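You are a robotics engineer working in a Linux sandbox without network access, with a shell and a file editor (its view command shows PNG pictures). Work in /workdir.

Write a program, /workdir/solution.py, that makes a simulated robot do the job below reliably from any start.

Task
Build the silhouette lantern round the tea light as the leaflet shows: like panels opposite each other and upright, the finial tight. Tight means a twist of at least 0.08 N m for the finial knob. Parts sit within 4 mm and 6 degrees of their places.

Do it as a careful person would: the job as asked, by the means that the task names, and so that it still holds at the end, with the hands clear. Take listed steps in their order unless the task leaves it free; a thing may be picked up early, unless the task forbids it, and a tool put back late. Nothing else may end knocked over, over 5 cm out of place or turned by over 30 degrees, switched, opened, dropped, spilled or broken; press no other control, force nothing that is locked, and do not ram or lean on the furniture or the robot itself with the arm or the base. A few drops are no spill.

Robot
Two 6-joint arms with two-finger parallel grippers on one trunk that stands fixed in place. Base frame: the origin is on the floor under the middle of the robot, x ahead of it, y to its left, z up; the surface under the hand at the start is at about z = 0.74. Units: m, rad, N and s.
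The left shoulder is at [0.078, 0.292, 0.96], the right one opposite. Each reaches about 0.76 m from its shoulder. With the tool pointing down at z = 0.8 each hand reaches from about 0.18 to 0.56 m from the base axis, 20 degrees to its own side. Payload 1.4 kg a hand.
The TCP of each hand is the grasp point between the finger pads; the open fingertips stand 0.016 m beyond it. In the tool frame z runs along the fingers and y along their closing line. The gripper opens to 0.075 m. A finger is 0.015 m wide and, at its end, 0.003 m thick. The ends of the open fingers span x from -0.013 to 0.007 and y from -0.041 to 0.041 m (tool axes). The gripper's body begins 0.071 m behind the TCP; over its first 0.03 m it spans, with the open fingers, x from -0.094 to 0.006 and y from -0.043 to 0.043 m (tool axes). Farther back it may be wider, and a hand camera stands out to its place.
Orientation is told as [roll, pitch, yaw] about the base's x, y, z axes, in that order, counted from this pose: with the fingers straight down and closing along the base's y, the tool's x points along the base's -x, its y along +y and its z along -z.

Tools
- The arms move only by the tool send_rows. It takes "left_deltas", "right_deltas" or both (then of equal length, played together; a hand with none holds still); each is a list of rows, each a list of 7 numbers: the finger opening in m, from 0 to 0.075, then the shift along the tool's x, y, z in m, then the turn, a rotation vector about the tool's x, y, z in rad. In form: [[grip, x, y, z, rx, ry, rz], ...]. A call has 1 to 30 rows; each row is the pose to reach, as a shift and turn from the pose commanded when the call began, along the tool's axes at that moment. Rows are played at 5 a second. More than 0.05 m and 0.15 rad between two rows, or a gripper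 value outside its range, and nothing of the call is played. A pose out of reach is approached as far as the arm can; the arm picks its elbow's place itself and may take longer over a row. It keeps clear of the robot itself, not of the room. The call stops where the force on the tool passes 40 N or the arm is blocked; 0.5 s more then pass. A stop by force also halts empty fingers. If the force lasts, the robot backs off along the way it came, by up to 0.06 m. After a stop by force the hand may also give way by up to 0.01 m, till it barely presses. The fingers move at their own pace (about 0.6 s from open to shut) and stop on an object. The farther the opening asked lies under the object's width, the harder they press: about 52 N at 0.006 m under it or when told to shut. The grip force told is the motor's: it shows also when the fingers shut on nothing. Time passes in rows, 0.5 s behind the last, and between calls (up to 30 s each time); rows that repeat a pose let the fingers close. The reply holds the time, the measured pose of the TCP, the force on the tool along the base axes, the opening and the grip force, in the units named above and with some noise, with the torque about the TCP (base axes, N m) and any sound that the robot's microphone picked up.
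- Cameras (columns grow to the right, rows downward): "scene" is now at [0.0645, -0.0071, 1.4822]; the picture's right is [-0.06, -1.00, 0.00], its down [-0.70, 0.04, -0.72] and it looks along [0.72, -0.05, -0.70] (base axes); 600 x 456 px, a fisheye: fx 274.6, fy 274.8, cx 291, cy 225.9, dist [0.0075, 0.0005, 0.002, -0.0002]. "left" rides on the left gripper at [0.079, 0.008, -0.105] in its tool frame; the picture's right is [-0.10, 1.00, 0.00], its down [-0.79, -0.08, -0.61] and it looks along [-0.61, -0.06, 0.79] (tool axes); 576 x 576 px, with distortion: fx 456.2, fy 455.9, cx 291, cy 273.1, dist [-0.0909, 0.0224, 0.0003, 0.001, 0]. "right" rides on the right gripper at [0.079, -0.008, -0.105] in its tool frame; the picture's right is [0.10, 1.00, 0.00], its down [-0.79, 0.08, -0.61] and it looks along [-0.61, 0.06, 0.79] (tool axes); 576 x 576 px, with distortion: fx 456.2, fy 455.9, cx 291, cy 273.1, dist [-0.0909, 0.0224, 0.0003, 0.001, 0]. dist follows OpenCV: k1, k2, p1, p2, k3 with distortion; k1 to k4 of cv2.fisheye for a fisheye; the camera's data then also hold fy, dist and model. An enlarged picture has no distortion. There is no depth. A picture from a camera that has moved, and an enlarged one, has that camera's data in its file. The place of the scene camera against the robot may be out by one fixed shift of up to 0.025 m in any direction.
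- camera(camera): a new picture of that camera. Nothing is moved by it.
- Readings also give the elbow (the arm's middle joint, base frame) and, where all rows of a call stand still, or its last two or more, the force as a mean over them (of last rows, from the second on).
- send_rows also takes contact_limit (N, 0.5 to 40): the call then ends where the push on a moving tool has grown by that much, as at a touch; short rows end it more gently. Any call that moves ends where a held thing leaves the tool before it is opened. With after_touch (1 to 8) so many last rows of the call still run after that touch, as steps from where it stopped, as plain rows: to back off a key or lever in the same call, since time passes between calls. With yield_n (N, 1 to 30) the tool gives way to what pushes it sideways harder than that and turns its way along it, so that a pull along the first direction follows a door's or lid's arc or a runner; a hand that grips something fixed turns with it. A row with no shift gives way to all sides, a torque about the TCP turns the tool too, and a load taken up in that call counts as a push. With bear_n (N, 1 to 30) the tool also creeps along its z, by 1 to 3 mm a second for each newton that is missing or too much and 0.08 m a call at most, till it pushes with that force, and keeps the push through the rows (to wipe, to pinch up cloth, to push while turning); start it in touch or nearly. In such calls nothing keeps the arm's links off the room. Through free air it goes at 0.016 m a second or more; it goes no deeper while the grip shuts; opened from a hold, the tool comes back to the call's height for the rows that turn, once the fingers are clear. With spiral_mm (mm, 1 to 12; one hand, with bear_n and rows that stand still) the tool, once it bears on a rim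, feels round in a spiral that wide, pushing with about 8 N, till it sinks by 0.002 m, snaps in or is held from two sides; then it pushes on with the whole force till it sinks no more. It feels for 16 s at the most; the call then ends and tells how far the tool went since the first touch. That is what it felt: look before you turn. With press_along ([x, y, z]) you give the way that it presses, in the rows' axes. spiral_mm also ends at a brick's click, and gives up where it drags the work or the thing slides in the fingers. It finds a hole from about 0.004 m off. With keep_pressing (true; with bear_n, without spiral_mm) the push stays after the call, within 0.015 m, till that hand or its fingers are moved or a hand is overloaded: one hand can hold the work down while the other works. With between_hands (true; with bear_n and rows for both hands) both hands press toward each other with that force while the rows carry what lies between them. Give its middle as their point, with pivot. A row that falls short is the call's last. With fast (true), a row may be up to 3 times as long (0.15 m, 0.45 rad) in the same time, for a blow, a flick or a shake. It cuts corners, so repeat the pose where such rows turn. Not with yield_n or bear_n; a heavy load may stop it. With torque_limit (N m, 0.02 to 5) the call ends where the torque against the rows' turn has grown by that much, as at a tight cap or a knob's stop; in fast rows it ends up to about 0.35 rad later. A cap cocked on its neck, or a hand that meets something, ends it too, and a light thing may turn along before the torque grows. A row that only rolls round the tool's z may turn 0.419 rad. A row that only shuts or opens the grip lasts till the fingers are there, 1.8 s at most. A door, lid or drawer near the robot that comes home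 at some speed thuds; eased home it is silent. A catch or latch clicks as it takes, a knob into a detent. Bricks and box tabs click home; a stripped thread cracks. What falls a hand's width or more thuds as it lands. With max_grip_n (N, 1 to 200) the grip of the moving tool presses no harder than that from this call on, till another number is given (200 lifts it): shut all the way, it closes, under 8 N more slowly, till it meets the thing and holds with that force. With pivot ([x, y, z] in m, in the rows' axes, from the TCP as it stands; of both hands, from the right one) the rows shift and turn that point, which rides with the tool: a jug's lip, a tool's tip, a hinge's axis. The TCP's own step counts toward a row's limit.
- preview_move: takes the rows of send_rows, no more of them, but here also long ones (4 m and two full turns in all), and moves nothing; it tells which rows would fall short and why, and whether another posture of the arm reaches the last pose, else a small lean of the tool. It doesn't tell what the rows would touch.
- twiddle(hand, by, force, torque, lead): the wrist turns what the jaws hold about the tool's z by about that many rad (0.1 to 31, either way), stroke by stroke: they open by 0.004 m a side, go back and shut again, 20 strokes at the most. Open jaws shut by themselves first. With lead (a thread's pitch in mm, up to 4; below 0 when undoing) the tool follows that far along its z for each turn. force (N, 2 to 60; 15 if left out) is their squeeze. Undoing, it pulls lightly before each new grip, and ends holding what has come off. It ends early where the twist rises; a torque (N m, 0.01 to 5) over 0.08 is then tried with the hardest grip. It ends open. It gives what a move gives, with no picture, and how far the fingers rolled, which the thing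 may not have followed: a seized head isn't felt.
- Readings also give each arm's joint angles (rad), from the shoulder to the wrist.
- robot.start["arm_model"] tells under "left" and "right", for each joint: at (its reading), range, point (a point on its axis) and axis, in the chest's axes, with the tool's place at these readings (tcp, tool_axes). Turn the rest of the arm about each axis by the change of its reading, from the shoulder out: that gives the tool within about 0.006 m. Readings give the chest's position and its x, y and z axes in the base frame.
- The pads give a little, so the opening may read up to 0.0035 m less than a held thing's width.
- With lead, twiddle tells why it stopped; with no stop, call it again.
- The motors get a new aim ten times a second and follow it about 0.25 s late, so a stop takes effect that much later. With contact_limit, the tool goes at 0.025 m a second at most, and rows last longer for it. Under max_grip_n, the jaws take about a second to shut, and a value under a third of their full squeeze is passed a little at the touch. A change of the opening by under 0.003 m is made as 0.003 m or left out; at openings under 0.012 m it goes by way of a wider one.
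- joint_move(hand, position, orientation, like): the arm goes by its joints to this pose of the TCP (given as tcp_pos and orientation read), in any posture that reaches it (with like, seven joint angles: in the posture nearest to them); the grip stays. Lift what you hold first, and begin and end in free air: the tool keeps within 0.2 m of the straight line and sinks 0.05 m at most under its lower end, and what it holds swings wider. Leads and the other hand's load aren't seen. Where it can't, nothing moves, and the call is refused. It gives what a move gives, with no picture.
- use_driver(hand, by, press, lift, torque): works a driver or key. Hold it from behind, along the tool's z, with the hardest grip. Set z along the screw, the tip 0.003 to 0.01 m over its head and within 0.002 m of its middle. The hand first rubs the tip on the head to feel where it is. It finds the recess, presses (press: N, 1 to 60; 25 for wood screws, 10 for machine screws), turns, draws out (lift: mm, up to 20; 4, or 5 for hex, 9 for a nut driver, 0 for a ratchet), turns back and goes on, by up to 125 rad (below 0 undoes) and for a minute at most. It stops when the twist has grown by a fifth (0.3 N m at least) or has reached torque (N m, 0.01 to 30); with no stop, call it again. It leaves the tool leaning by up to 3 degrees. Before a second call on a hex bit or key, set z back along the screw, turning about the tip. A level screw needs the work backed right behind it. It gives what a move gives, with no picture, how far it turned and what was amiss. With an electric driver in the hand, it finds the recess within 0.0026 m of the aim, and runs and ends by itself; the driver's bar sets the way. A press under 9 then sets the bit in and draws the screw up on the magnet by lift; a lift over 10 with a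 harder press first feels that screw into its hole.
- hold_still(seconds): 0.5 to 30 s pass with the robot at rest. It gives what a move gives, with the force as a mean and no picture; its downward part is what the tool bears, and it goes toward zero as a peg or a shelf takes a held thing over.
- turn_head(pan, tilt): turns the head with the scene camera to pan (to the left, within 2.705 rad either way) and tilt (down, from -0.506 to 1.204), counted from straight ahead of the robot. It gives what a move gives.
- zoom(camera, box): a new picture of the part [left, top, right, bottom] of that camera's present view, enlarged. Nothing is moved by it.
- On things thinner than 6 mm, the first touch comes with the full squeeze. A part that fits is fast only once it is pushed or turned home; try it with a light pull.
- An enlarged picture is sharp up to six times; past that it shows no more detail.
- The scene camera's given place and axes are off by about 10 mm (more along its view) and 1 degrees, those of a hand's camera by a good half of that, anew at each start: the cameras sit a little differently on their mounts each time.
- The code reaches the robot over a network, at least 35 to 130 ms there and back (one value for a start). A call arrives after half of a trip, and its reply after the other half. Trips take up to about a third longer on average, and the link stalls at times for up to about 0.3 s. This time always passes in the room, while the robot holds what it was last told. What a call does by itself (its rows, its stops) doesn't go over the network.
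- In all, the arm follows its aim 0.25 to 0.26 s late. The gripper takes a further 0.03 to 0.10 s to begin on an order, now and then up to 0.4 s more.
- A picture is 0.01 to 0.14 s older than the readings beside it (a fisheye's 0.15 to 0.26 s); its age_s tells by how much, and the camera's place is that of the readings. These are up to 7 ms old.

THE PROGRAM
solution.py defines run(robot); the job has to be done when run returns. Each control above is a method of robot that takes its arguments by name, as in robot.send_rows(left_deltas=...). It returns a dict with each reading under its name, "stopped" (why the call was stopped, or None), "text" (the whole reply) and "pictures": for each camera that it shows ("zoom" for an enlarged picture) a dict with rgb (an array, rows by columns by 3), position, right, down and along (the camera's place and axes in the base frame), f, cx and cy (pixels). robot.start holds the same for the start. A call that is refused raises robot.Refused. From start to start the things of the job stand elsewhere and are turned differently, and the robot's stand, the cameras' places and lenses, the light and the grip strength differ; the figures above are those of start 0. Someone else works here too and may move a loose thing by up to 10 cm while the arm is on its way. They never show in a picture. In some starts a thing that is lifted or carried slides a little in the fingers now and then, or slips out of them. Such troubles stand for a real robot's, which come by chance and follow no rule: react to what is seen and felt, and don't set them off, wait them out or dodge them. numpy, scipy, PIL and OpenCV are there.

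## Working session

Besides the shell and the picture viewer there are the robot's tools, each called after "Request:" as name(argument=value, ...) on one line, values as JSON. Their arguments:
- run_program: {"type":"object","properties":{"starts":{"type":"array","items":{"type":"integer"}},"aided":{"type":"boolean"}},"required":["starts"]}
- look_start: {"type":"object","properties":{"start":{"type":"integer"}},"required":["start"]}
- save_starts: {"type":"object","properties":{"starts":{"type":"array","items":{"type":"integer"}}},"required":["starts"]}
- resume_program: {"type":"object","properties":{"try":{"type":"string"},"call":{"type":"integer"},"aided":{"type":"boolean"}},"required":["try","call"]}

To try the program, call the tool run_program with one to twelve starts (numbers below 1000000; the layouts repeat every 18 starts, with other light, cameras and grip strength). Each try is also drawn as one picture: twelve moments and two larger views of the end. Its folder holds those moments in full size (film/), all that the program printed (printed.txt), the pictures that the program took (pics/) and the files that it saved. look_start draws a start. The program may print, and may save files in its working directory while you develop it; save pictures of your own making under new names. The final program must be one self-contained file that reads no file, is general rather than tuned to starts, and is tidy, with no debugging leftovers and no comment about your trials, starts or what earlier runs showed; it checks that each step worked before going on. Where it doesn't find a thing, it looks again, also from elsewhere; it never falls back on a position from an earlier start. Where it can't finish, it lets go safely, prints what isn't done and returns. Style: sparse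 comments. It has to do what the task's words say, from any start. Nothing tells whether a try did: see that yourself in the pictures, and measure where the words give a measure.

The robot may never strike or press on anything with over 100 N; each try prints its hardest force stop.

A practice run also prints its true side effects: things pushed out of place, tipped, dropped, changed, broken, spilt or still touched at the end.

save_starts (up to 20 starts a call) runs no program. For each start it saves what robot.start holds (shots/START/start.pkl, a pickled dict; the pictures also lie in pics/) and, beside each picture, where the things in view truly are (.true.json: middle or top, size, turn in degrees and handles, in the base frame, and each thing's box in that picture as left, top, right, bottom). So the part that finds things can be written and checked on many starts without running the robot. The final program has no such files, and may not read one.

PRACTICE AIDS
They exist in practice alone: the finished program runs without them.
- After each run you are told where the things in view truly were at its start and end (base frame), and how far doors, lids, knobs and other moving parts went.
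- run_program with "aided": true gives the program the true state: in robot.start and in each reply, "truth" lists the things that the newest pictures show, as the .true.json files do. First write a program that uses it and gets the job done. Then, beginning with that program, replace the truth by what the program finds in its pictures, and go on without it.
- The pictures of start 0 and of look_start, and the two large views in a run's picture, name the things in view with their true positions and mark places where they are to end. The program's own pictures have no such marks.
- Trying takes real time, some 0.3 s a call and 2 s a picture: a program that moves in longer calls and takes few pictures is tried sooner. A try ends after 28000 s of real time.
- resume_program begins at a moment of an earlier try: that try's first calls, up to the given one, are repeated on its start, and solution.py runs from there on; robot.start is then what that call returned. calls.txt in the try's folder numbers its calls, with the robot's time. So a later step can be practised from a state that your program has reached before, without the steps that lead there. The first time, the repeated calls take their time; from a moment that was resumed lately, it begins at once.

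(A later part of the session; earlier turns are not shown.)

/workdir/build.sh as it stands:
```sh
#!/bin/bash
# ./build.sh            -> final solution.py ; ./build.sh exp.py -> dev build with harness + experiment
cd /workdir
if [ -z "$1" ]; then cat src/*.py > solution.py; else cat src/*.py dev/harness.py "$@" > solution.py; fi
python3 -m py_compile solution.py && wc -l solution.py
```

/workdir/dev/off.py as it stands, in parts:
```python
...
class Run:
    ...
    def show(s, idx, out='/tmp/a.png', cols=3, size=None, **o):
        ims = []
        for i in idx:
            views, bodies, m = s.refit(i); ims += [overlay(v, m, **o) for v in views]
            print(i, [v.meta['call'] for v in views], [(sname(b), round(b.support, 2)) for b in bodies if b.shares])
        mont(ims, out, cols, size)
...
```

```bash
cd /workdir && cat dev/harness.py dev/main.py dev/off.py dev/sum.py dev/resume.py dev/ed.py dev/pan.py; ls runs | tail -12; df -h /workdir | tail -1
```

```text
# ================= development harness
import pickle, io, time, base64, zlib, traceback, copy
from PIL import Image, ImageDraw
np.set_printoptions(suppress=True, linewidth=220, precision=2)
LOG = []
FITS = []
class Rec:
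    def __init__(s, robot):
        s._r = robot; s.start = robot.start; s.Refused = robot.Refused; s.n = 0; s.truth = robot.start.get('truth'); s.truths = []; s.t = 0
        LOG.append(('start', {}, strip(robot.start)))
    def __getattr__(s, name):
        fn = getattr(s._r, name)
        def call(**k):
            r = fn(**k); s.n += 1
            s.t = r.get('time', s.t)
            if r.get('pictures') and 'truth' in r: s.truth = r['truth']; s.truths.append(s.truth)
            for p in r.get('pictures', {}).values(): p['call'] = s.n
            LOG.append((name, k, strip(r)))
            odd = [l for l in r.get('text', '').split('\n') if name not in ('zoom', 'camera') and not l.startswith(('time', 'left_', 'right_', 'chest', 'head pan', 'left joints', 'right joints'))]
            if odd or r.get('stopped'): print('   [call %d %s] %s | %s' % (s.n, name, r.get('stopped'), ' / '.join(odd)[:400]))
            return r
        return call
def strip(r):
    r = {k: v for k, v in r.items() if k != 'truth'}
    r['pictures'] = {n: {k: v for k, v in p.items() if k != 'rgb'} for n, p in r.get('pictures', {}).items()}
    return r
class Pk(pickle.Pickler):
    def persistent_id(s, o):
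        if isinstance(o, type) and globals().get(o.__name__) is o and o.__module__ == Frame.__module__: return ('g', o.__name__)
        if isinstance(o, Rec): return ('robot',)
        if isinstance(o, np.ndarray) and o.ndim == 3 and o.dtype == np.uint8: return ('img', o.shape)
        if isinstance(o, Shape):
            for n, v in globals().items():
                if v is o: return ('g', n)
            if getattr(o, 'made', None): return ('made',) + o.made
        if isinstance(o, View): return ('view', o.meta, o.eye)
class Up(pickle.Unpickler):
    robot = None; loader = None
    def persistent_load(s, p):
        if p[0] == 'g': return globals()[p[1]]
        if p[0] == 'robot': return Up.robot
        if p[0] == 'img': return np.zeros(p[1], np.uint8)
        if p[0] == 'made': return globals()[p[1]](*p[2])
        if p[0] == 'view': return Up.loader(p[1], p[2]) if Up.loader else None
def dumps(o):
    b = io.BytesIO(); Pk(b).dump(o); return b.getvalue()
def loads(b): return Up(io.BytesIO(b)).load()
def tagged(name):
    fn = globals()[name]
    def make(*a):
        sh = fn(*a); sh.made = (name, a); return sh
    globals()[name] = make
tagged('gripper_shape'); tagged('finger_shape')
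_vi = View.__init__
def _view_init(s, picture, eye=None):
    _vi(s, picture, eye); s.meta = {k: v for k, v in picture.items() if k != 'rgb'}
View.__init__ = _view_init
_fit = fit
def sname(b):
    return next((n for n, v in globals().items() if v is b.shape), getattr(b.shape, 'made', ('?',))[0])
def fit(views, bodies, reach, pairs, **k):
    k['pairs'] = pairs
    for b in bodies: b.shares = {}
    if not str(views[0].meta.get('call')).startswith('pano'): FITS.append(dumps((views, bodies, reach, k)))
    return _fit(views, bodies, reach, **k)
def overlay(view, matches, gamma=.6, scale=1):
    im = Image.fromarray((255 * (view.rgb / 255) ** gamma).astype(np.uint8))
    if scale != 1: im = im.resize((int(im.width * scale), int(im.height * scale)), Image.BICUBIC)
    d = ImageDraw.Draw(im)
    for v, body, E, found, normal, weight, span, noise in matches:
        if v is view:
            uv = v.pixels(apply(body.world(), E[:, :3])); ok = (abs(((uv - found) * normal).sum(1)) < 1.5 * noise) & (weight > .3)
            for (x, y), o in zip((uv + .5) * scale, ok): d.rectangle([x - .5, y - .5, x + .5, y + .5], fill=(0, 255, 255) if o else (255, 0, 0))
    return np.array(im)
STATES = {}
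def checkpoint(name, job):
    STATES[name] = (job.robot.n, dumps(job)); print('## checkpoint', name, 'call', job.robot.n, 't', job.robot.t)
def run(robot):
    rec = Rec(robot); Up.robot = REC[0] = rec; t = time.process_time()
    try:
        dev_main(rec)
    except Exception:
        print(traceback.format_exc())
    finally:
        print('calls', rec.n, 'cpu', round(time.process_time() - t), 'fits', len(FITS))
        open('notes.txt', 'w').write('\n'.join(NOTES) + '\n'); import builtins; builtins.print(NOTES[-2:][0][-300:])
        pickle.dump(dict(log=LOG, fits=FITS, states=STATES, follows=FOLLOWS), open('log.pkl', 'wb'))

def truth_pose(t, lift):
    return pose(np.array(t['centre']) - [0, 0, lift], turn(t['yaw'] * DEG * EZ))
def from_truth(job):
    tr = {}
    for t in job.robot.truth: tr.setdefault(t['name'], []).append(t)
    c = np.mean([t['centre'] for t in tr['corner post']], 0) * [1, 1, 0] + [-.055, -.1995, .775] if 'lantern base' not in tr else np.array(tr['lantern base'][0]['centre']) + [0, 0, .01]; z = c - [0, 0, .026]
    job.base = Frame(pose(c), shape=BASE)
    job.posts = [Part('post', pose(z + [.055, .132 + .045 * k, 0])) for k in range(4)]
    at = [(.083, -.15), (-.007, -.25), (.083, -.25), (-.007, -.15)]; Q = turn(90 * DEG * EZ)
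    job.panels = [Part('panel', pose(z + [x, y, 0], Q)) for x, y in at]
    job.holders = [Frame(pose(z + [x, y, 0], Q), shape=HOLDER) for x, y in at]
    job.rack = Frame(pose(z + [.055, .1995, 0]), shape=RACK)
    job.roof = Part('roof', truth_pose(tr['lantern roof'][0], .027))
    job.light = Part('tea light', truth_pose(tr['battery tea light'][0], .017))
    job.finial = Part('finial', truth_pose(tr['finial knob'][0], .015))
    job.leaflet = Frame(pose(z + [.17, 0, -.009], turn(15 * DEG * EY)), shape=Shape([box((0, 100), (-260, 260), (0, 275))]))
    job.board = Frame(pose(z), shape=BOARD); job.light.T = pose(job.light.T[:3, 3]); job.finial.T = pose(job.finial.T[:3, 3])
    job.things = [job.base, Frame(job.base.T, shape=HOLES), job.board, job.rack, job.leaflet, job.roof, job.light, job.finial] + job.posts + job.panels + job.holders
def true_of(robot, name, near):
    return min(((t['centre'], t['yaw'], t['tilt']) for t in robot.truth if t['name'] == name), key=lambda t: np.linalg.norm(t[0] - near), default=None)

REC = [None]
NOTES = []
def print(*w): NOTES.append(' '.join(map(str, w)))
def note(*w):
    print('%4d' % REC[0].n, 'f%d' % len(FITS), *[round(float(x), 4 if abs(x) < .08 else 2) if isinstance(x, (float, np.floating)) else np.round(x, 1) if isinstance(x, np.ndarray) and np.abs(x).max() > 1 else x for x in w])

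def restore(robot):
    n, b = pickle.loads(zlib.decompress(base64.b64decode(STATE))); robot.n = n
    return loads(b)
FOLLOWS = []
_follow = Arm.follow
def _logged_follow(s, path, loads=None):
    before = s.q, s.motors, s.sag, s.drag; done = _follow(s, path, loads)
    FOLLOWS.append((REC[0].n, s.name, loads is not None, np.array(path), *before, s.aim, s.q, s.motors, s.load is not None)); return done
Arm.follow = _logged_follow

_attempt = Job.attempt
def _logged_attempt(s, *a):
    key = '%d' % (11 - len(s.steps))
    while key in STATES: key += '+'
    checkpoint(key, s); return _attempt(s, *a)
Job.attempt = _logged_attempt
_recover = Job.recover
def _logged_recover(s):
    STATES['r%d' % s.robot.n] = (s.robot.n, dumps(s)); return _recover(s)
Job.recover = _logged_recover
_panorama = panorama
def panorama(robot):
    p = _panorama(robot); Image.fromarray(p['rgb']).save('pano%d.png' % robot.n); p['call'] = 'pano%d' % robot.n; return p
def dev_main(robot):
    if 'STATE' in globals():
        job = restore(robot)
    else:
        job = Job(robot); job.prepare()
    try:
        job.build(); note('DONE', robot.t)
    except Failed as e:
        note('GIVE UP', str(e))
    job.leave()
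import glob, sys, json, os
sys.path.insert(0, '/workdir')
for _f in sorted(glob.glob('/workdir/src/*.py')) + ['/workdir/dev/harness.py']: exec(compile(open(_f).read(), _f, 'exec'))
from mont import mont
from builtins import print
class Run:
    def __init__(s, pat):
        s.dir = sorted(glob.glob('/workdir/runs/' + pat + '*'))[-1]
        s.__dict__.update(pickle.load(open(s.dir + '/log.pkl', 'rb')))
        s.pics = [(json.load(open(f)), f[:-5] + '.png') for f in sorted(glob.glob(s.dir + '/pics/*zoom.json'), key=lambda f: int(os.path.basename(f).split('_')[0]))]
        metas = [e[2]['pictures']['zoom'] for e in s.log if e[0] == 'zoom']
        s.file = {m['call']: p[1] for m, p in zip(metas[::-1], s.pics[::-1])}; s.meta = {m['call']: m for m in metas}
    def picture(s, call, m=None): return dict(m or s.meta[call], rgb=np.array(Image.open(s.file.get(call) or '%s/%s.png' % (s.dir, call)).convert('RGB')))
    def load(s, b):
        cache = {}
        def loader(m, eye):
            if (m['call'], id(eye)) not in cache: cache[m['call'], id(eye)] = View(s.picture(m['call'], m), eye)
            return cache[m['call'], id(eye)]
        Up.loader = loader; return loads(b)
    def refit(s, i, **o):
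        views, bodies, reach, k = s.load(s.fits[i]); m = _fit(views, bodies, reach, **k)
        return views, bodies, m
    def show(s, idx, out='/tmp/a.png', cols=3, size=None, **o):
        ims = []
        for i in idx:
            views, bodies, m = s.refit(i); ims += [overlay(v, m, **o) for v in views]
            print(i, [v.meta['call'] for v in views], [(sname(b), round(b.support, 2)) for b in bodies if b.shares])
        mont(ims, out, cols, size)
def job_at(r, call):
    k = max((v[0], n) for n, v in r.states.items() if v[0] <= call)[1]; job = r.load(r.states[k][1]); n0 = r.states[k][0]
    off = len(r.log) - 1 - int([l for l in open(r.dir + '/notes.txt') if l.startswith('calls')][0].split()[1])
    for e in r.log[n0 + off:call + off + 1]:
        if 'left_tcp_pos' in e[2]:
            for a in job.arms: a.note(e[2])
    return job
rawfit = _fit
import sys,glob,re
for d in sorted(glob.glob('/workdir/runs/'+sys.argv[1]+'*')):
    L=open(d+'/notes.txt').read().split('\n'); cps=[l.split() for l in L if l.startswith('## checkpoint')]
    end=[l for l in L if l.startswith('calls')]; calls=[int(c[4]) for c in cps]+[int(end[0].split()[1])]
    print(d.split('/')[-1],'DONE' if any(re.search(r'f\d+ DONE',l) for l in L) else 'NOT DONE',end[0],'|',' '.join('%s:%d'%(c[2],b-a) for c,a,b in zip(cps,calls,calls[1:])))
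    for l in L:
        m=re.search(r'slid\? (\S+) (\S+)',l)
        if re.search(r'TROUBLE|\[call|Error|Failed|Dropped|tight|Refused',l) or m and float(m[2])>float(m[1])+.02 and max(abs(float(x)) for x in l.split("[")[1].split("]")[0].split()[:3])>7 or 'base moved' in l and max(map(lambda x:abs(float(x)),l.split('[')[1][:-1].split()[:2]))>2: print('   ',l[:230])
import sys,pickle,glob,base64,zlib,os
d=sorted(glob.glob('/workdir/runs/'+sys.argv[1]+'*'))[-1]
S=pickle.load(open(d+'/log.pkl','rb'))['states']
if len(sys.argv)<4: print({k:v[0] for k,v in S.items()}); sys.exit()
open('/tmp/state.py','w').write('STATE = %r\n'%base64.b64encode(zlib.compress(pickle.dumps(S[sys.argv[2]]))))
os.system('/workdir/build.sh /tmp/state.py '+' '.join(sys.argv[3:])); print(os.path.basename(d),'call',S[sys.argv[2]][0])
def sub(p,a,b):
    s=open(p).read(); assert s.count(a)==1,(p,a,s.count(a)); open(p,'w').write(s.replace(a,b))
def cut(p,a,b,new):
    s=open(p).read(); i=s.index(a); j=s.index(b,i) if b else len(s); open(p,'w').write(s[:i]+new+s[j:])
from dev.off import *
from scipy.optimize import least_squares
def panos():
    for d in sorted(glob.glob('/workdir/runs/016*')+glob.glob('/workdir/runs/017*')):
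        p,T=pickle.load(open(d+'/pano.pkl','rb')); p['rgb']=np.array(Image.open(d+'/pano.png').convert('RGB'))
        tr={}
        for L in T:
            for t in L: tr[t['name'],tuple(t['centre'])]=t
        yield d.split('/')[-1],p,list(tr.values())
021_start46
021_start47
021_start48
021_start49
022_start43
022_start44
022_start50
022_start51
022_start52
022_start53
022_start54
022_start55
/dev/vda        252G  5.4G   76G   7% /
```

```bash
cd /workdir && ./build.sh dev/main.py
```

```text
2085 solution.py
```

Request:
run_program(starts=[56,57,58,59,60,61,62,63])

```text
start 56: the program ran to its end; ended at 1074 s after 666 calls; force stops 0; side effects: none; picture: runs/023_start56/film.png
truly, at the start (base frame, m): battery tea light middle [0.358, 0.041, 0.766], turned -167.0 degrees; corner post middle [0.527, 0.298, 0.803], turned -90.0 degrees; corner post middle [0.527, 0.253, 0.803], turned -90.0 degrees; corner post middle [0.527, 0.208, 0.803], turned -90.0 degrees; corner post middle [0.527, 0.163, 0.803], turned -90.0 degrees; fir tree panel middle [0.555, -0.12, 0.792], turned -90.0 degrees; butterfly panel middle [0.555, -0.22, 0.792], turned -90.0 degrees; fir tree panel middle [0.465, -0.22, 0.792], turned -90.0 degrees; butterfly panel middle [0.465, -0.12, 0.792], turned -90.0 degrees; lantern roof middle [0.376, -0.211, 0.776], turned 66.0 degrees; finial knob middle [0.487, 0.244, 0.764], turned -68.0 degrees; pendant box middle [0.472, -0.66, 0.749], turned -86.0 degrees
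truly, at the end (base frame, m): corner post middle [0.508, -0.006, 0.809], turned -91.0 degrees; corner post middle [0.508, 0.066, 0.809], turned -91.0 degrees; corner post middle [0.436, -0.006, 0.809], turned -91.0 degrees; corner post middle [0.436, 0.066, 0.809], turned -91.0 degrees; fir tree panel middle [0.508, 0.03, 0.818], turned -91.0 degrees; fir tree panel middle [0.436, 0.031, 0.818], turned -90.0 degrees; butterfly panel middle [0.471, -0.006, 0.818], turned 179.0 degrees; lantern roof middle [0.472, 0.031, 0.883], turned 90.0 degrees; finial knob middle [0.472, 0.031, 0.92], turned -56.0 degrees; pendant box middle [0.472, -0.66, 0.749], turned -86.0 degrees
 664 f387 DONE 1062.8

start 57: the program ran to its end; ended at 1001 s after 598 calls; force stops 0; side effects: none; picture: runs/023_start57/film.png
truly, at the start (base frame, m): battery tea light middle [0.337, 0.4, 0.766], turned -70.0 degrees; corner post middle [0.427, 0.348, 0.803], turned -90.0 degrees; corner post middle [0.427, 0.303, 0.803], turned -90.0 degrees; corner post middle [0.427, 0.258, 0.803], turned -90.0 degrees; corner post middle [0.427, 0.213, 0.803], turned -90.0 degrees; fir tree panel middle [0.455, -0.07, 0.792], turned -90.0 degrees; butterfly panel middle [0.455, -0.17, 0.792], turned -90.0 degrees; fir tree panel middle [0.365, -0.17, 0.792], turned -90.0 degrees; butterfly panel middle [0.365, -0.07, 0.792], turned -90.0 degrees; lantern roof middle [0.28, -0.055, 0.776], turned -179.0 degrees; finial knob middle [0.263, 0.059, 0.764], turned -65.0 degrees; pendant box middle [0.372, -0.61, 0.749], turned -86.0 degrees; wax tin middle [0.462, -0.61, 0.748], turned -90.0 degrees
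truly, at the end (base frame, m): battery tea light middle [0.373, 0.081, 0.792], turned -100.0 degrees; corner post middle [0.408, 0.044, 0.809], turned -91.0 degrees; corner post middle [0.408, 0.116, 0.809], turned -90.0 degrees; corner post middle [0.336, 0.044, 0.809], turned -91.0 degrees; corner post middle [0.336, 0.116, 0.809], turned -91.0 degrees; fir tree panel middle [0.408, 0.08, 0.818], turned -90.0 degrees; fir tree panel middle [0.336, 0.08, 0.818], turned -90.0 degrees; butterfly panel middle [0.371, 0.044, 0.818], turned 179.0 degrees; lantern roof middle [0.371, 0.08, 0.883], turned -90.0 degrees; finial knob middle [0.371, 0.08, 0.92], turned 66.0 degrees; pendant box middle [0.372, -0.61, 0.749], turned -86.0 degrees; wax tin middle [0.462, -0.61, 0.748], turned -90.0 degrees; green job board middle [0.342, 0.08, 0.756], turned -90.0 degrees; lantern base middle [0.372, 0.08, 0.765], turned -90.0 degrees
 596 f346 DONE 990.1

start 58: the program ran to its end; ended at 1050 s after 653 calls; force stops 0; side effects: none; picture: runs/023_start58/film.png
truly, at the start (base frame, m): battery tea light middle [0.338, 0.155, 0.766], turned -35.0 degrees; corner post middle [0.427, 0.198, 0.803], turned -90.0 degrees; corner post middle [0.427, 0.153, 0.803], turned -90.0 degrees; corner post middle [0.427, 0.108, 0.803], turned -90.0 degrees; corner post middle [0.427, 0.063, 0.803], turned -90.0 degrees; fir tree panel middle [0.455, -0.22, 0.792], turned -90.0 degrees; butterfly panel middle [0.455, -0.32, 0.792], turned -90.0 degrees; fir tree panel middle [0.365, -0.32, 0.792], turned -90.0 degrees; butterfly panel middle [0.365, -0.22, 0.792], turned -90.0 degrees; lantern roof middle [0.267, -0.26, 0.776], turned -90.0 degrees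; finial knob middle [0.284, 0.192, 0.764], turned -103.0 degrees; lantern base middle [0.372, -0.07, 0.765], turned -90.0 degrees; green job board middle [0.342, -0.07, 0.756], turned -90.0 degrees; lantern leaflet middle [0.644, -0.128, 0.873], turned -87.0 degrees
truly, at the end (base frame, m): battery tea light middle [0.373, -0.07, 0.792], turned 70.0 degrees; corner post middle [0.408, -0.106, 0.809], turned 179.0 degrees; corner post middle [0.408, -0.034, 0.809], turned -91.0 degrees; corner post middle [0.336, -0.106, 0.809], turned 179.0 degrees; corner post middle [0.336, -0.034, 0.809], turned -91.0 degrees; fir tree panel middle [0.336, -0.069, 0.818], turned 90.0 degrees; butterfly panel middle [0.371, -0.106, 0.818], turned 179.0 degrees; lantern roof middle [0.372, -0.069, 0.883], turned 0.0 degrees; finial knob middle [0.372, -0.069, 0.92], turned -63.0 degrees; pendant box middle [0.372, -0.76, 0.749], turned -86.0 degrees
 651 f364 DONE 1038.6

start 59: the program ran to its end; ended at 824 s after 517 calls; force stops 0; side effects: none; picture: runs/023_start59/film.png
truly, at the start (base frame, m): battery tea light middle [0.37, 0.314, 0.766], turned 94.0 degrees; corner post middle [0.427, 0.348, 0.803], turned -90.0 degrees; corner post middle [0.427, 0.303, 0.803], turned -90.0 degrees; corner post middle [0.427, 0.258, 0.803], turned -90.0 degrees; corner post middle [0.427, 0.213, 0.803], turned -90.0 degrees; fir tree panel middle [0.455, -0.07, 0.792], turned -90.0 degrees; butterfly panel middle [0.455, -0.17, 0.792], turned -90.0 degrees; fir tree panel middle [0.365, -0.17, 0.792], turned -90.0 degrees; butterfly panel middle [0.365, -0.07, 0.792], turned -90.0 degrees; lantern roof middle [0.276, -0.182, 0.776], turned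 -73.0 degrees; finial knob middle [0.248, 0.173, 0.764], turned -66.0 degrees; lantern base middle [0.372, 0.08, 0.765], turned -90.0 degrees; green job board middle [0.342, 0.08, 0.756], turned -90.0 degrees; lantern leaflet middle [0.637, 0.132, 0.873], turned -98.0 degrees
truly, at the end (base frame, m): battery tea light middle [0.373, 0.08, 0.792], turned 33.0 degrees; corner post middle [0.408, 0.044, 0.809], turned -180.0 degrees; corner post middle [0.408, 0.116, 0.809], turned -90.0 degrees; corner post middle [0.336, 0.044, 0.809], turned -90.0 degrees; corner post middle [0.336, 0.116, 0.809], turned -90.0 degrees; fir tree panel middle [0.408, 0.08, 0.818], turned -89.0 degrees; butterfly panel middle [0.372, 0.116, 0.818], turned 180.0 degrees; fir tree panel middle [0.336, 0.081, 0.818], turned -91.0 degrees; butterfly panel middle [0.372, 0.044, 0.818], turned -180.0 degrees; lantern roof middle [0.276, -0.182, 0.776], turned -73.0 degrees; finial knob middle [0.248, 0.173, 0.764], turned -66.0 degrees; pendant box middle [0.372, -0.61, 0.749], turned -86.0 degrees; wax tin middle [0.462, -0.61, 0.748], turned -90.0 degrees; green job board middle [0.342, 0.08, 0.756], turned -90.0 degrees; lantern base middle [0.372, 0.08, 0.765], turned -90.0 degrees
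 515 f239 GIVE UP the fingers don't get round the roof

start 60: the program ran to its end; ended at 1224 s after 761 calls; force stops 0; side effects: none; picture: runs/023_start60/film.png
truly, at the start (base frame, m): battery tea light middle [0.369, 0.085, 0.766], turned -98.0 degrees; corner post middle [0.527, 0.297, 0.803], turned -90.0 degrees; corner post middle [0.527, 0.252, 0.803], turned -90.0 degrees; corner post middle [0.527, 0.207, 0.803], turned -90.0 degrees; corner post middle [0.527, 0.162, 0.803], turned -90.0 degrees; fir tree panel middle [0.555, -0.12, 0.792], turned -90.0 degrees; butterfly panel middle [0.555, -0.22, 0.792], turned -90.0 degrees; fir tree panel middle [0.465, -0.22, 0.792], turned -90.0 degrees; butterfly panel middle [0.465, -0.12, 0.792], turned -90.0 degrees; lantern roof middle [0.38, -0.116, 0.776], turned -52.0 degrees; finial knob middle [0.384, 0.289, 0.764], turned 16.0 degrees; pendant box middle [0.472, -0.66, 0.749], turned -86.0 degrees
truly, at the end (base frame, m): corner post middle [0.508, -0.006, 0.809], turned -91.0 degrees; corner post middle [0.435, -0.006, 0.809], turned -91.0 degrees; corner post middle [0.436, 0.066, 0.809], turned 89.0 degrees; fir tree panel middle [0.436, 0.031, 0.818], turned -91.0 degrees; butterfly panel middle [0.471, -0.006, 0.818], turned 179.0 degrees; lantern roof middle [0.471, 0.03, 0.883], turned 0.0 degrees; finial knob middle [0.471, 0.03, 0.92], turned 12.0 degrees; pendant box middle [0.472, -0.66, 0.749], turned -86.0 degrees; wax tin middle [0.562, -0.66, 0.748], turned -90.0 degrees
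 759 f438 DONE 1214.1

start 61: the program ran to its end; ended at 1219 s after 882 calls; force stops 0; side effects: none; picture: runs/023_start61/film.png
truly, at the start (base frame, m): battery tea light middle [0.552, 0.125, 0.763], turned 52.0 degrees; corner post middle [0.477, 0.148, 0.803], turned -90.0 degrees; corner post middle [0.477, 0.103, 0.803], turned -90.0 degrees; corner post middle [0.477, 0.058, 0.803], turned -90.0 degrees; corner post middle [0.477, 0.013, 0.803], turned -90.0 degrees; fir tree panel middle [0.505, -0.27, 0.792], turned -90.0 degrees; butterfly panel middle [0.505, -0.37, 0.792], turned -90.0 degrees; fir tree panel middle [0.415, -0.37, 0.792], turned -90.0 degrees; butterfly panel middle [0.415, -0.27, 0.792], turned -90.0 degrees; lantern roof middle [0.329, -0.265, 0.776], turned -5.0 degrees; finial knob middle [0.519, 0.198, 0.764], turned 64.0 degrees; lantern base middle [0.422, -0.12, 0.765], turned -90.0 degrees; green job board middle [0.392, -0.12, 0.756], turned -90.0 degrees
truly, at the end (base frame, m): battery tea light middle [0.424, -0.123, 0.794], turned 66.0 degrees; corner post middle [0.457, -0.158, 0.809], turned -90.0 degrees; corner post middle [0.384, -0.158, 0.809], turned -180.0 degrees; corner post middle [0.384, -0.085, 0.809], turned -90.0 degrees; fir tree panel middle [0.384, -0.121, 0.818], turned 90.0 degrees; butterfly panel middle [0.422, -0.159, 0.818], turned 179.0 degrees; lantern roof middle [0.413, -0.12, 0.854], turned 171.0 degrees; lantern base middle [0.421, -0.121, 0.765], turned -90.0 degrees; green job board middle [0.392, -0.121, 0.756], turned -90.0 degrees
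 876 f538 GIVE UP the finial has slipped out of the fingers

start 62: the program ran to its end; ended at 1043 s after 625 calls; force stops 0; side effects: none; picture: runs/023_start62/film.png
truly, at the start (base frame, m): battery tea light middle [0.336, 0.246, 0.766], turned 131.0 degrees; corner post middle [0.427, 0.247, 0.803], turned -90.0 degrees; corner post middle [0.427, 0.202, 0.803], turned -90.0 degrees; corner post middle [0.427, 0.157, 0.803], turned -90.0 degrees; corner post middle [0.427, 0.112, 0.803], turned -90.0 degrees; fir tree panel middle [0.455, -0.17, 0.792], turned -90.0 degrees; butterfly panel middle [0.455, -0.27, 0.792], turned -90.0 degrees; fir tree panel middle [0.365, -0.27, 0.792], turned -90.0 degrees; butterfly panel middle [0.365, -0.17, 0.792], turned -90.0 degrees; lantern roof middle [0.267, -0.21, 0.776], turned -90.0 degrees; finial knob middle [0.241, -0.024, 0.764], turned -84.0 degrees; pendant box middle [0.372, -0.71, 0.749], turned -86.0 degrees; wax tin middle [0.462, -0.71, 0.748], turned -90.0 degrees
truly, at the end (base frame, m): battery tea light middle [0.372, -0.021, 0.792], turned 71.0 degrees; corner post middle [0.408, -0.056, 0.809], turned -90.0 degrees; corner post middle [0.408, 0.016, 0.809], turned -90.0 degrees; corner post middle [0.336, -0.056, 0.809], turned -91.0 degrees; corner post middle [0.336, 0.016, 0.809], turned -91.0 degrees; fir tree panel middle [0.336, -0.019, 0.818], turned -91.0 degrees; lantern roof middle [0.373, -0.02, 0.883], turned 0.0 degrees; finial knob middle [0.373, -0.02, 0.92], turned -102.0 degrees; pendant box middle [0.372, -0.71, 0.749], turned -86.0 degrees; wax tin middle [0.462, -0.71, 0.748], turned -90.0 degrees
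 623 f360 DONE 1031.8

start 63: the program ran to its end; ended at 1067 s after 651 calls; force stops 0; side effects: none; picture: runs/023_start63/film.png
truly, at the start (base frame, m): battery tea light middle [0.277, 0.203, 0.766], turned -79.0 degrees; corner post middle [0.427, 0.297, 0.803], turned -90.0 degrees; corner post middle [0.427, 0.252, 0.803], turned -90.0 degrees; corner post middle [0.427, 0.207, 0.803], turned -90.0 degrees; corner post middle [0.427, 0.162, 0.803], turned -90.0 degrees; fir tree panel middle [0.455, -0.12, 0.792], turned -90.0 degrees; butterfly panel middle [0.455, -0.22, 0.792], turned -90.0 degrees; fir tree panel middle [0.365, -0.22, 0.792], turned -90.0 degrees; butterfly panel middle [0.365, -0.12, 0.792], turned -90.0 degrees; lantern roof middle [0.269, -0.174, 0.776], turned 165.0 degrees; finial knob middle [0.311, 0.129, 0.764], turned -39.0 degrees; lantern base middle [0.372, 0.03, 0.765], turned -90.0 degrees; green job board middle [0.342, 0.03, 0.756], turned -90.0 degrees; pendant box middle [0.372, -0.66, 0.749], turned -86.0 degrees; wax tin middle [0.462, -0.66, 0.748], turned -90.0 degrees
truly, at the end (base frame, m): battery tea light middle [0.372, 0.03, 0.792], turned -49.0 degrees; corner post middle [0.408, -0.006, 0.809], turned -90.0 degrees; corner post middle [0.408, 0.066, 0.809], turned 179.0 degrees; corner post middle [0.336, -0.006, 0.809], turned -90.0 degrees; corner post middle [0.336, 0.066, 0.809], turned -90.0 degrees; fir tree panel middle [0.408, 0.029, 0.818], turned -91.0 degrees; butterfly panel middle [0.373, 0.066, 0.818], turned 180.0 degrees; fir tree panel middle [0.336, 0.03, 0.818], turned -90.0 degrees; butterfly panel middle [0.371, -0.006, 0.818], turned 179.0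 degrees; lantern roof middle [0.373, 0.03, 0.883], turned 180.0 degrees; finial knob middle [0.373, 0.03, 0.92], turned 1.0 degrees; pendant box middle [0.372, -0.66, 0.749], turned -86.0 degrees; wax tin middle [0.462, -0.66, 0.748], turned -90.0 degrees
 649 f385 DONE 1056.2
```

```bash
cd /workdir && python3 dev/sum.py 023
```

```text
023_start56 DONE calls 666 cpu 149 fits 387 | 0:28 1:49 2:35 3:34 4:33 5:50 6:43 7:49 8:49 9:39 10:195
     655 f377 tight [0.   0.   0.07 0.09 0.11 0.23 0.31] 0.09
023_start57 DONE calls 598 cpu 141 fits 346 | 0:27 1:31 2:31 3:39 4:31 5:43 6:42 7:48 8:42 9:31 10:170
     587 f336 tight [0.   0.   0.37 0.47] 0.08
023_start58 DONE calls 653 cpu 141 fits 364 | 0:30 1:34 2:50 3:37 4:30 5:41 6:49 7:41 8:44 9:28 10:207
     642 f354 tight [0.   0.   0.17 0.36 0.47] 0.08
023_start59 NOT DONE calls 517 cpu 178 fits 239 | 0:14 0+:29 1:47 2:31 3:35 4:33 5:50 6:33 7:41 8:41 9:17 9+:18 9++:20 9+++:18 9++++:17 9+++++:9
      67 f25 TROUBLE the tea light isn't where it was
       [call 422 send_rows] None | right hand out of reach, approached as far as the arm can: row 4 (row 4: the arm would meet the robot's body; short by 0.009 m and 0.0 rad)
     423 f234 TROUBLE the fingers don't get round the roof
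       [call 441 send_rows] None | right hand out of reach, approached as far as the arm can: row 2 (row 2: the arm would meet the robot's body; short by 0.003 m and 0.0 rad)
     442 f235 TROUBLE the fingers don't get round the roof
       [call 461 send_rows] None | right hand out of reach, approached as far as the arm can: row 2 (row 2: the arm would meet the robot's body; short by 0.003 m and 0.0 rad)
     462 f236 TROUBLE the fingers don't get round the roof
       [call 479 send_rows] None | right hand out of reach, approached as far as the arm can: row 3 (row 3: the arm would meet the robot's body; short by 0.008 m and 0.0 rad)
     480 f237 TROUBLE the fingers don't get round the roof
       [call 496 send_rows] None | right hand out of reach, approached as far as the arm can: row 3 (row 3: the arm would meet the robot's body; short by 0.009 m and 0.0 rad)
     497 f238 TROUBLE the fingers don't get round the roof
       [call 514 send_rows] None | right hand out of reach, approached as far as the arm can: row 3 (row 3: the arm would meet the robot's body; short by 0.006 m and 0.0 rad)
     515 f239 TROUBLE the fingers don't get round the roof
023_start60 DONE calls 761 cpu 179 fits 438 | 0:31 1:48 2:60 3:37 4:34 5:50 6:46 7:48 7+:63 8:46 9:28 10:208
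     401 f220 TROUBLE a pose is out of reach
     750 f428 tight [0.   0.   0.09 0.11 0.17 0.22 0.26] 0.08
023_start61 NOT DONE calls 882 cpu 225 fits 538 | 0:28 1:34 2:42 3:35 4:30 5:50 6:43 7:37 8:37 9:24 10:81 10+:43 10++:224 10+++:84 10++++:20 10+++++:8
     489 f285 TROUBLE a pose is out of reach
     533 f308 TROUBLE a pose is out of reach
     757 f476 TROUBLE the finial doesn't go on the stud
     842 f534 TROUBLE the finial isn't seen in the hand
     861 f538 TROUBLE the finial isn't seen in the hand
       [call 876 send_rows] stopped in row 11 (left hand): the held thing left the tool; the commanded pose is now the measured one | stopped in row 11 (left hand): the held thing left the tool; the commanded pose is now the measured 
     876 f538 TROUBLE the finial has slipped out of the fingers
023_start62 DONE calls 625 cpu 151 fits 360 | 0:32 1:32 2:31 3:34 4:31 5:49 6:40 7:49 8:41 9:41 9+:28 10:155
     425 f242 slid? 0.41 0.5 [  0.3   0.  -10.6   0.   25.   -0. ] 0.5
     428 f245 TROUBLE the roof isn't seen in the hand
     449 f250 slid? 0.35 0.65 [-1.5  0.   9.   0.   0.   0. ] 0.58
     614 f350 tight [0.   0.   0.1  0.09 0.19 0.28] 0.075
023_start63 DONE calls 651 cpu 148 fits 385 | 0:25 1:31 2:35 3:36 4:34 5:85 6:44 7:42 8:35 9:34 10:188
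     202 f101 slid? 0.28 0.84 [-7.5  0.   0.   0.   0.   0. ] 0.79
     640 f375 tight [0.   0.   0.21 0.32] 0.06
```

```bash
cd /workdir && tail -32 runs/023_start59/notes.txt | cut -c1-220; echo; sed -n '/checkpoint 10 /,$p' runs/023_start61/notes.txt | cut -c1-200 | head -130
```

```text
   [call 441 send_rows] None | right hand out of reach, approached as far as the arm can: row 2 (row 2: the arm would meet the robot's body; short by 0.003 m and 0.0 rad)
 442 f235 TROUBLE the fingers don't get round the roof
 453 f235 base moved 0.59 [-0.4 -0.1 -0.1 -0.   0.  -1.7]
 453 f235 found roof None 0.72 0.0 [ -96.3 -263.5  -26.1   -0.     0.   301.8]
 453 f235 found finial None 0.71 0.0 [-124.6   93.2  -26.1   -0.     0.    -2.3]
## checkpoint 9++ call 453 t 703.4
 457 f236 spot roof 0.86 [ 3.3  1.3  1.2  2.9 -1.6 10.3]
   [call 461 send_rows] None | right hand out of reach, approached as far as the arm can: row 2 (row 2: the arm would meet the robot's body; short by 0.003 m and 0.0 rad)
 462 f236 TROUBLE the fingers don't get round the roof
 473 f236 base moved 0.59 [-0.4 -0.1 -0.1 -0.   0.  -1.5]
 473 f236 found roof None 0.72 0.0 [ -96.3 -263.5  -26.1   -0.     0.   301.8]
 473 f236 found finial None 0.71 0.0 [-124.7   93.2  -26.1   -0.     0.    -2.3]
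## checkpoint 9+++ call 473 t 735.5
 477 f237 spot roof 0.85 [ 3.5  1.4  0.8  4.2 -2.6 11.2]
   [call 479 send_rows] None | right hand out of reach, approached as far as the arm can: row 3 (row 3: the arm would meet the robot's body; short by 0.008 m and 0.0 rad)
 480 f237 TROUBLE the fingers don't get round the roof
 491 f237 base moved 0.59 [-0.4 -0.1 -0.1 -0.   0.  -1.6]
 491 f237 found roof None 0.72 0.0 [ -96.3 -263.5  -26.1   -0.     0.   301.8]
 491 f237 found finial None 0.72 0.0 [-124.7   93.2  -26.1   -0.     0.    -2.3]
## checkpoint 9++++ call 491 t 764.7
 495 f238 spot roof 0.87 [ 3.1  1.3  1.1  2.9 -1.  11.7]
   [call 496 send_rows] None | right hand out of reach, approached as far as the arm can: row 3 (row 3: the arm would meet the robot's body; short by 0.009 m and 0.0 rad)
 497 f238 TROUBLE the fingers don't get round the roof
 508 f238 base moved 0.6 [-0.3 -0.1 -0.1 -0.   0.  -1.6]
 508 f238 found roof None 0.72 0.0 [ -96.3 -263.5  -26.1   -0.     0.   301.9]
 508 f238 found finial None 0.7 0.0 [-124.6   93.2  -26.1   -0.     0.    -2.3]
## checkpoint 9+++++ call 508 t 793.3
 512 f239 spot roof 0.84 [ 3.4  1.3  1.2  3.4 -1.9 11.3]
   [call 514 send_rows] None | right hand out of reach, approached as far as the arm can: row 3 (row 3: the arm would meet the robot's body; short by 0.006 m and 0.0 rad)
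 515 f239 TROUBLE the fingers don't get round the roof
 515 f239 GIVE UP the fingers don't get round the roof
calls 517 cpu 178 fits 239

## checkpoint 10 call 422 t 632.5
 425 f237 spot finial 0.79 [-0.4  0.7  1.2  7.6 -1.9  0. ]
 428 f237 take left 40.0 [ 0.8 -0.7 -0.8  2.   1.1 -7.1] 0.0248
 434 f238 watch 20 0.66 0.85
 445 f249 line up [ 0.4 -0.  -1.8] [ 1.8 30.3  4.2] 0.86
 452 f252 line up [-0.1  1.  -4.3] [ 0.8 -2.   2.3] 0.87
 459 f255 line up [-1.3  1.9 -2.6] [ 2.3 -9.1 -2.2] 0.86
 462 f260 down [ 0.05  0.02 -0.93] [  -0.1    2.1   80.3    4.6    0.1 1573.5] 0.88 0.77
 465 f266 slid? 0.34 0.37 [  5.2   0.   -1.2   0.  -25.   -0. ] 0.36
 465 f266 turned [ -1.1   7.9 -16.4] [   3.3    2.9   80.2    0.2   -2.5 1552.4] 0.41 0.51
 479 f277 line up [-1.4  1.2 -1.4] [ 7.9 -1.   4.4] 0.9
 486 f280 line up [0.12 0.64 0.02] [ 1.9 -0.2  1.5] 0.89
 489 f285 down [ 0.08  0.02 -0.91] [  -0.2   -0.4   80.4    3.2    0.3 1569.3] 0.87 0.76
 489 f285 TROUBLE a pose is out of reach
 503 f285 base moved 0.43 [0. 0. 0. 0. 0. 0.]
## checkpoint 10+ call 503 t 742.6
 507 f286 watch 11 0.69 0.93
 518 f297 line up [ 2.6 -0.6  1.2] [-5.5  3.   1.9] 0.81
 525 f300 line up [-0.3  1.4  1.4] [ 0.38 -0.56 -0.48] 0.83
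 529 f303 line up [0.33 0.56 0.86] [-8.  -4.8  1.5] 0.86
 532 f308 down [11.8 -3.6  4.6] [   0.2   -4.8   81.8    3.4  -15.5 1506.4] 0.78 0.14
 533 f308 TROUBLE a pose is out of reach
 546 f308 base moved 0.43 [0. 0. 0. 0. 0. 0.]
## checkpoint 10++ call 546 t 803.3
 550 f309 watch 11 0.85 0.89
 561 f320 line up [-3.7 -9.6  2.5] [-25.4 -12.1 -16. ] 0.83
 568 f323 line up [3.5 1.8 2. ] [  2.9 -17.4   2.4] 0.75
 575 f326 line up [2.7 0.5 1.8] [ -3.6 -21.1   3.2] 0.79
 578 f331 down [  4.5 -13.9   4.2] [  -6.8    2.8   81.3   -0.3    6.1 1625. ] 0.75 0.17
 591 f342 line up [1.  2.5 1.3] [11.  10.2  1.4] 0.78
 598 f345 line up [1.8 2.  1.2] [10.6 12.6  0.6] 0.81
 605 f348 line up [-0.   2.7  1. ] [8.2 5.9 0.9] 0.84
 608 f353 down [ 2.3 10.   4.9] [   6.9    8.7   80.6    1.3  -24.1 1473.1] 0.83 0.19
 621 f364 line up [-0.04 -0.63  0.1 ] [-7.9  4.8  3.5] 0.87
 624 f369 down [0.04 0.32 0.15] [   5.6    3.7   84.1    0.6    2.  1574.6] 0.82 0.27
 635 f380 line up [-1.4 -0.4 -1.1] [-13.1  26.   -2. ] 0.87
 642 f383 line up [-1.   0.1 -1.6] [ 0.5 25.4 -1. ] 0.87
 649 f386 line up [-1.8  0.3 -1.3] [ 5.5 27.5 -2. ] 0.86
 652 f391 down [0.7 7.4 2.8] [   4.     5.4   81.1   -3.7    4.8 1590.1] 0.84 0.25
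 665 f402 line up [-0.3 -1.6  0.7] [-7.4  0.4 -6. ] 0.83
 672 f405 line up [-0.4 -2.2  0.8] [-8.2  0.7  3.6] 0.86
 679 f408 line up [ 0.8  -0.44  0.78] [-1.1  0.6  2.9] 0.84
 682 f413 down [ 0.05 -0.45  0.72] [   4.8    6.7   82.5  -10.1  -15.2 1530.8] 0.83 0.26
 695 f424 line up [-1.6 -1.2 -1.3] [-4.4 30.6 -3.8] 0.84
 702 f427 line up [-1.   0.4 -1.3] [ 4.3 23.7 -0.1] 0.85
 706 f430 line up [-1.1 -0.6 -1.7] [-3.1 14.8  5.3] 0.87
 709 f435 down [-0.02 -0.05  0.28] [  -3.8    5.8   82.7   13.5    8.9 1463.1] 0.83 0.35
 722 f446 line up [-1.6  1.7 -1.4] [ 8.  24.5 -0.8] 0.86
 729 f449 line up [-0.6  0.5 -1.6] [0.2 6.  4.1] 0.86
 732 f452 line up [ 0.29 -0.48 -0.87] [-2.3  5.4  3.3] 0.83
 735 f457 down [0.36 0.29 0.27] [  -6.5    4.4   83.9   13.5    0.5 1679.9] 0.84 0.3
 748 f468 line up [ 0.8 -1.  -0.6] [-7.1 -7.6  0.4] 0.85
 753 f471 line up [-0.03 -0.46 -0.63] [ -1.2 -24.7  -0.2] 0.83
 756 f476 down [-6.3  1.6  1.9] [   1.3    0.4   81.6   -0.3   -8.2 1443.1] 0.85 0.28
 757 f476 TROUBLE the finial doesn't go on the stud
 770 f476 base moved 0.43 [0. 0. 0. 0. 0. 0.]
## checkpoint 10+++ call 770 t 1031.3
 774 f477 watch 26 0.43 0.94
 785 f488 line up [ 5.9 12.3  2.9] [ 55.8 -13.4  35.1] 0.87
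 792 f491 line up [ 7.5 10.6  2.9] [ 49.  -17.8  33.9] 0.84
 799 f494 line up [8.4 8.6 2.5] [ 39.6 -22.9  38.3] 0.87
 802 f499 down [11.9 -7.2  6.1] [  -0.1    3.4   80.7   -6.5    8.4 1457.4] 0.84 0.18
 815 f510 line up [8.5 7.1 2.8] [ 14.7 -48.5  32.1] 0.84
 822 f513 line up [7.7 6.9 3. ] [ 13.2 -59.1  27. ] 0.87
 829 f516 line up [8.  7.1 2.8] [  3.  -59.7  25. ] 0.85
 832 f521 down [-0.4   0.05 -0.7 ] [   7.     5.4   81.8   -3.9    2.1 1607.3] 0.61 0.39
 835 f527 slid? 0.28 0.39 [ -6.   -0.   -0.2  -0.  125.    0. ] 0.31
 835 f528 slid? 0.39 0.4 [  2.7  -0.    0.5   0.  -30.   -0. ] 0.4
 835 f528 turned [  4.2   4.9 -19.8] [   6.4   -0.5   80.6   -5.8   10.1 1457.8] 0.44 0.19
 840 f529 watch 27 0.79 0.87
 842 f533 slid? 0.27 0.29 [   5.2    0.     0.2    0.  -100.    -0. ] 0.28
 842 f534 slid? 0.29 0.3 [-18.2  -0.    4.1  -0.  510.    0. ] 0.31
 842 f534 TROUBLE the finial isn't seen in the hand
 854 f534 base moved 0.43 [0. 0. 0. 0. 0. 0.]
## checkpoint 10++++ call 854 t 1144.1
 859 f535 watch 17 0.76 0.86
 861 f538 TROUBLE the finial isn't seen in the hand
 874 f538 base moved 0.43 [0. 0. 0. 0. 0. 0.]
## checkpoint 10+++++ call 874 t 1188.7
   [call 876 send_rows] stopped in row 11 (left hand): the held thing left the tool; the commanded pose is now the measured one | stopped in row 11 (left hand): the held thing left the tool; the comma
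 876 f538 TROUBLE the finial has slipped out of the fingers
 876 f538 GIVE UP the finial has slipped out of the fingers
calls 882 cpu 225 fits 538
```

View /workdir/runs/023_start61/film.png

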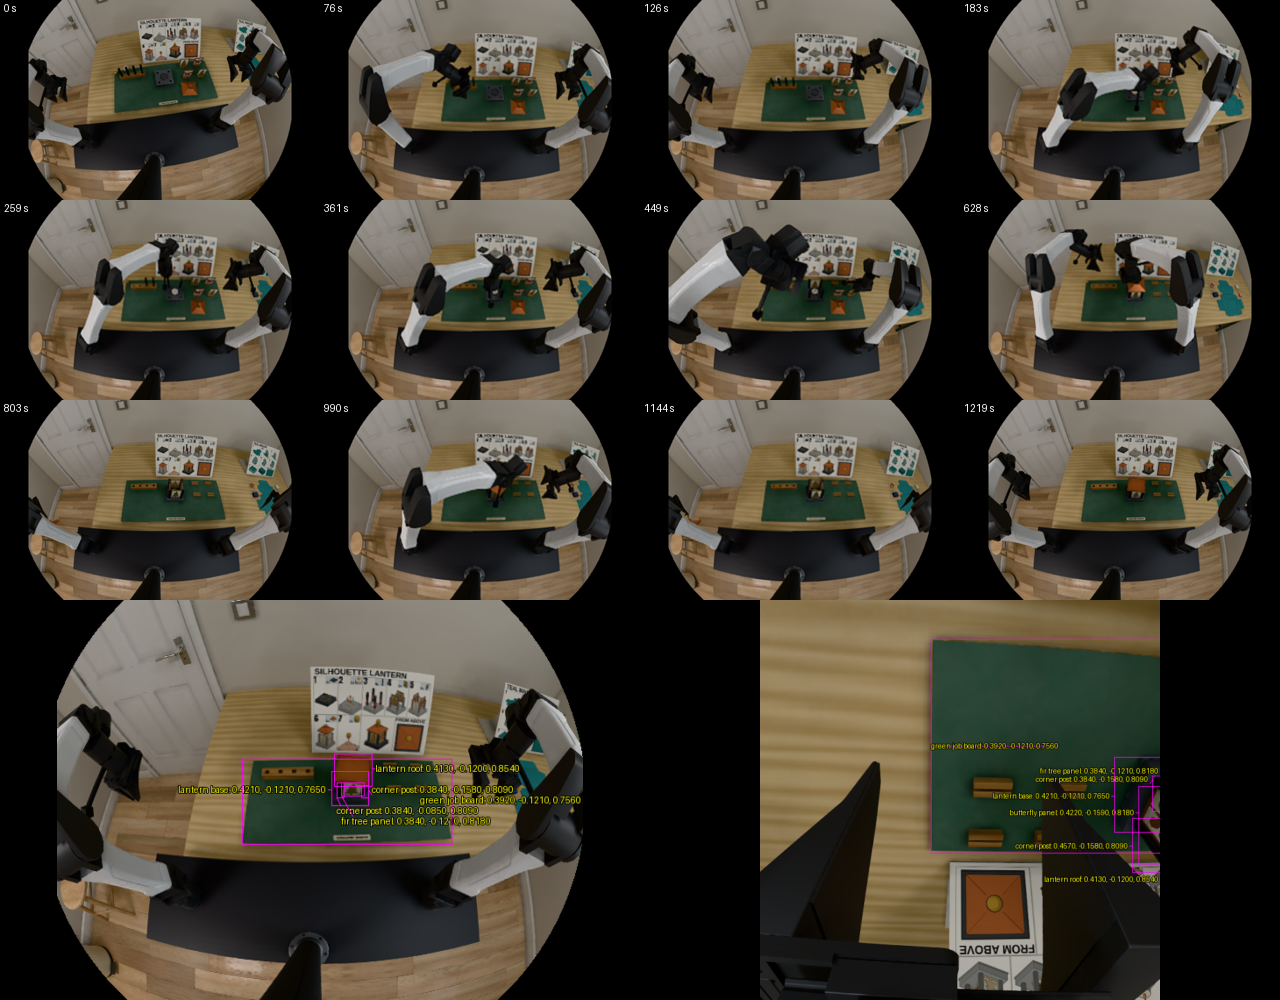

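```bash
cd /workdir && cat > /tmp/t.py <<'E'
from dev.off import *
r=Run('023_start61')
r.show([259,260,261,262,263,264,265],cols=4,size=380)
E
python3 /tmp/t.py 2>&1 || PYTHONPATH=/workdir python3 /tmp/t.py
```

```text
259 [461, 462] [('BASE', np.float64(0.87)), ('ROOF', np.float64(0.77)), ('FINIAL', np.float64(0.88))]
260 [464] []
261 [465] [('BASE', np.float64(0.89))]
262 [465] [('ROOF', np.float64(0.76))]
263 [464] [('ROOF', np.float64(0.25))]
264 [464, 465] [('BASE', np.float64(0.9)), ('ROOF', np.float64(0.52)), ('FINIAL', np.float64(0.47))]
265 [464, 465] [('BASE', np.float64(0.9)), ('ROOF', np.float64(0.51)), ('FINIAL', np.float64(0.41))]
```

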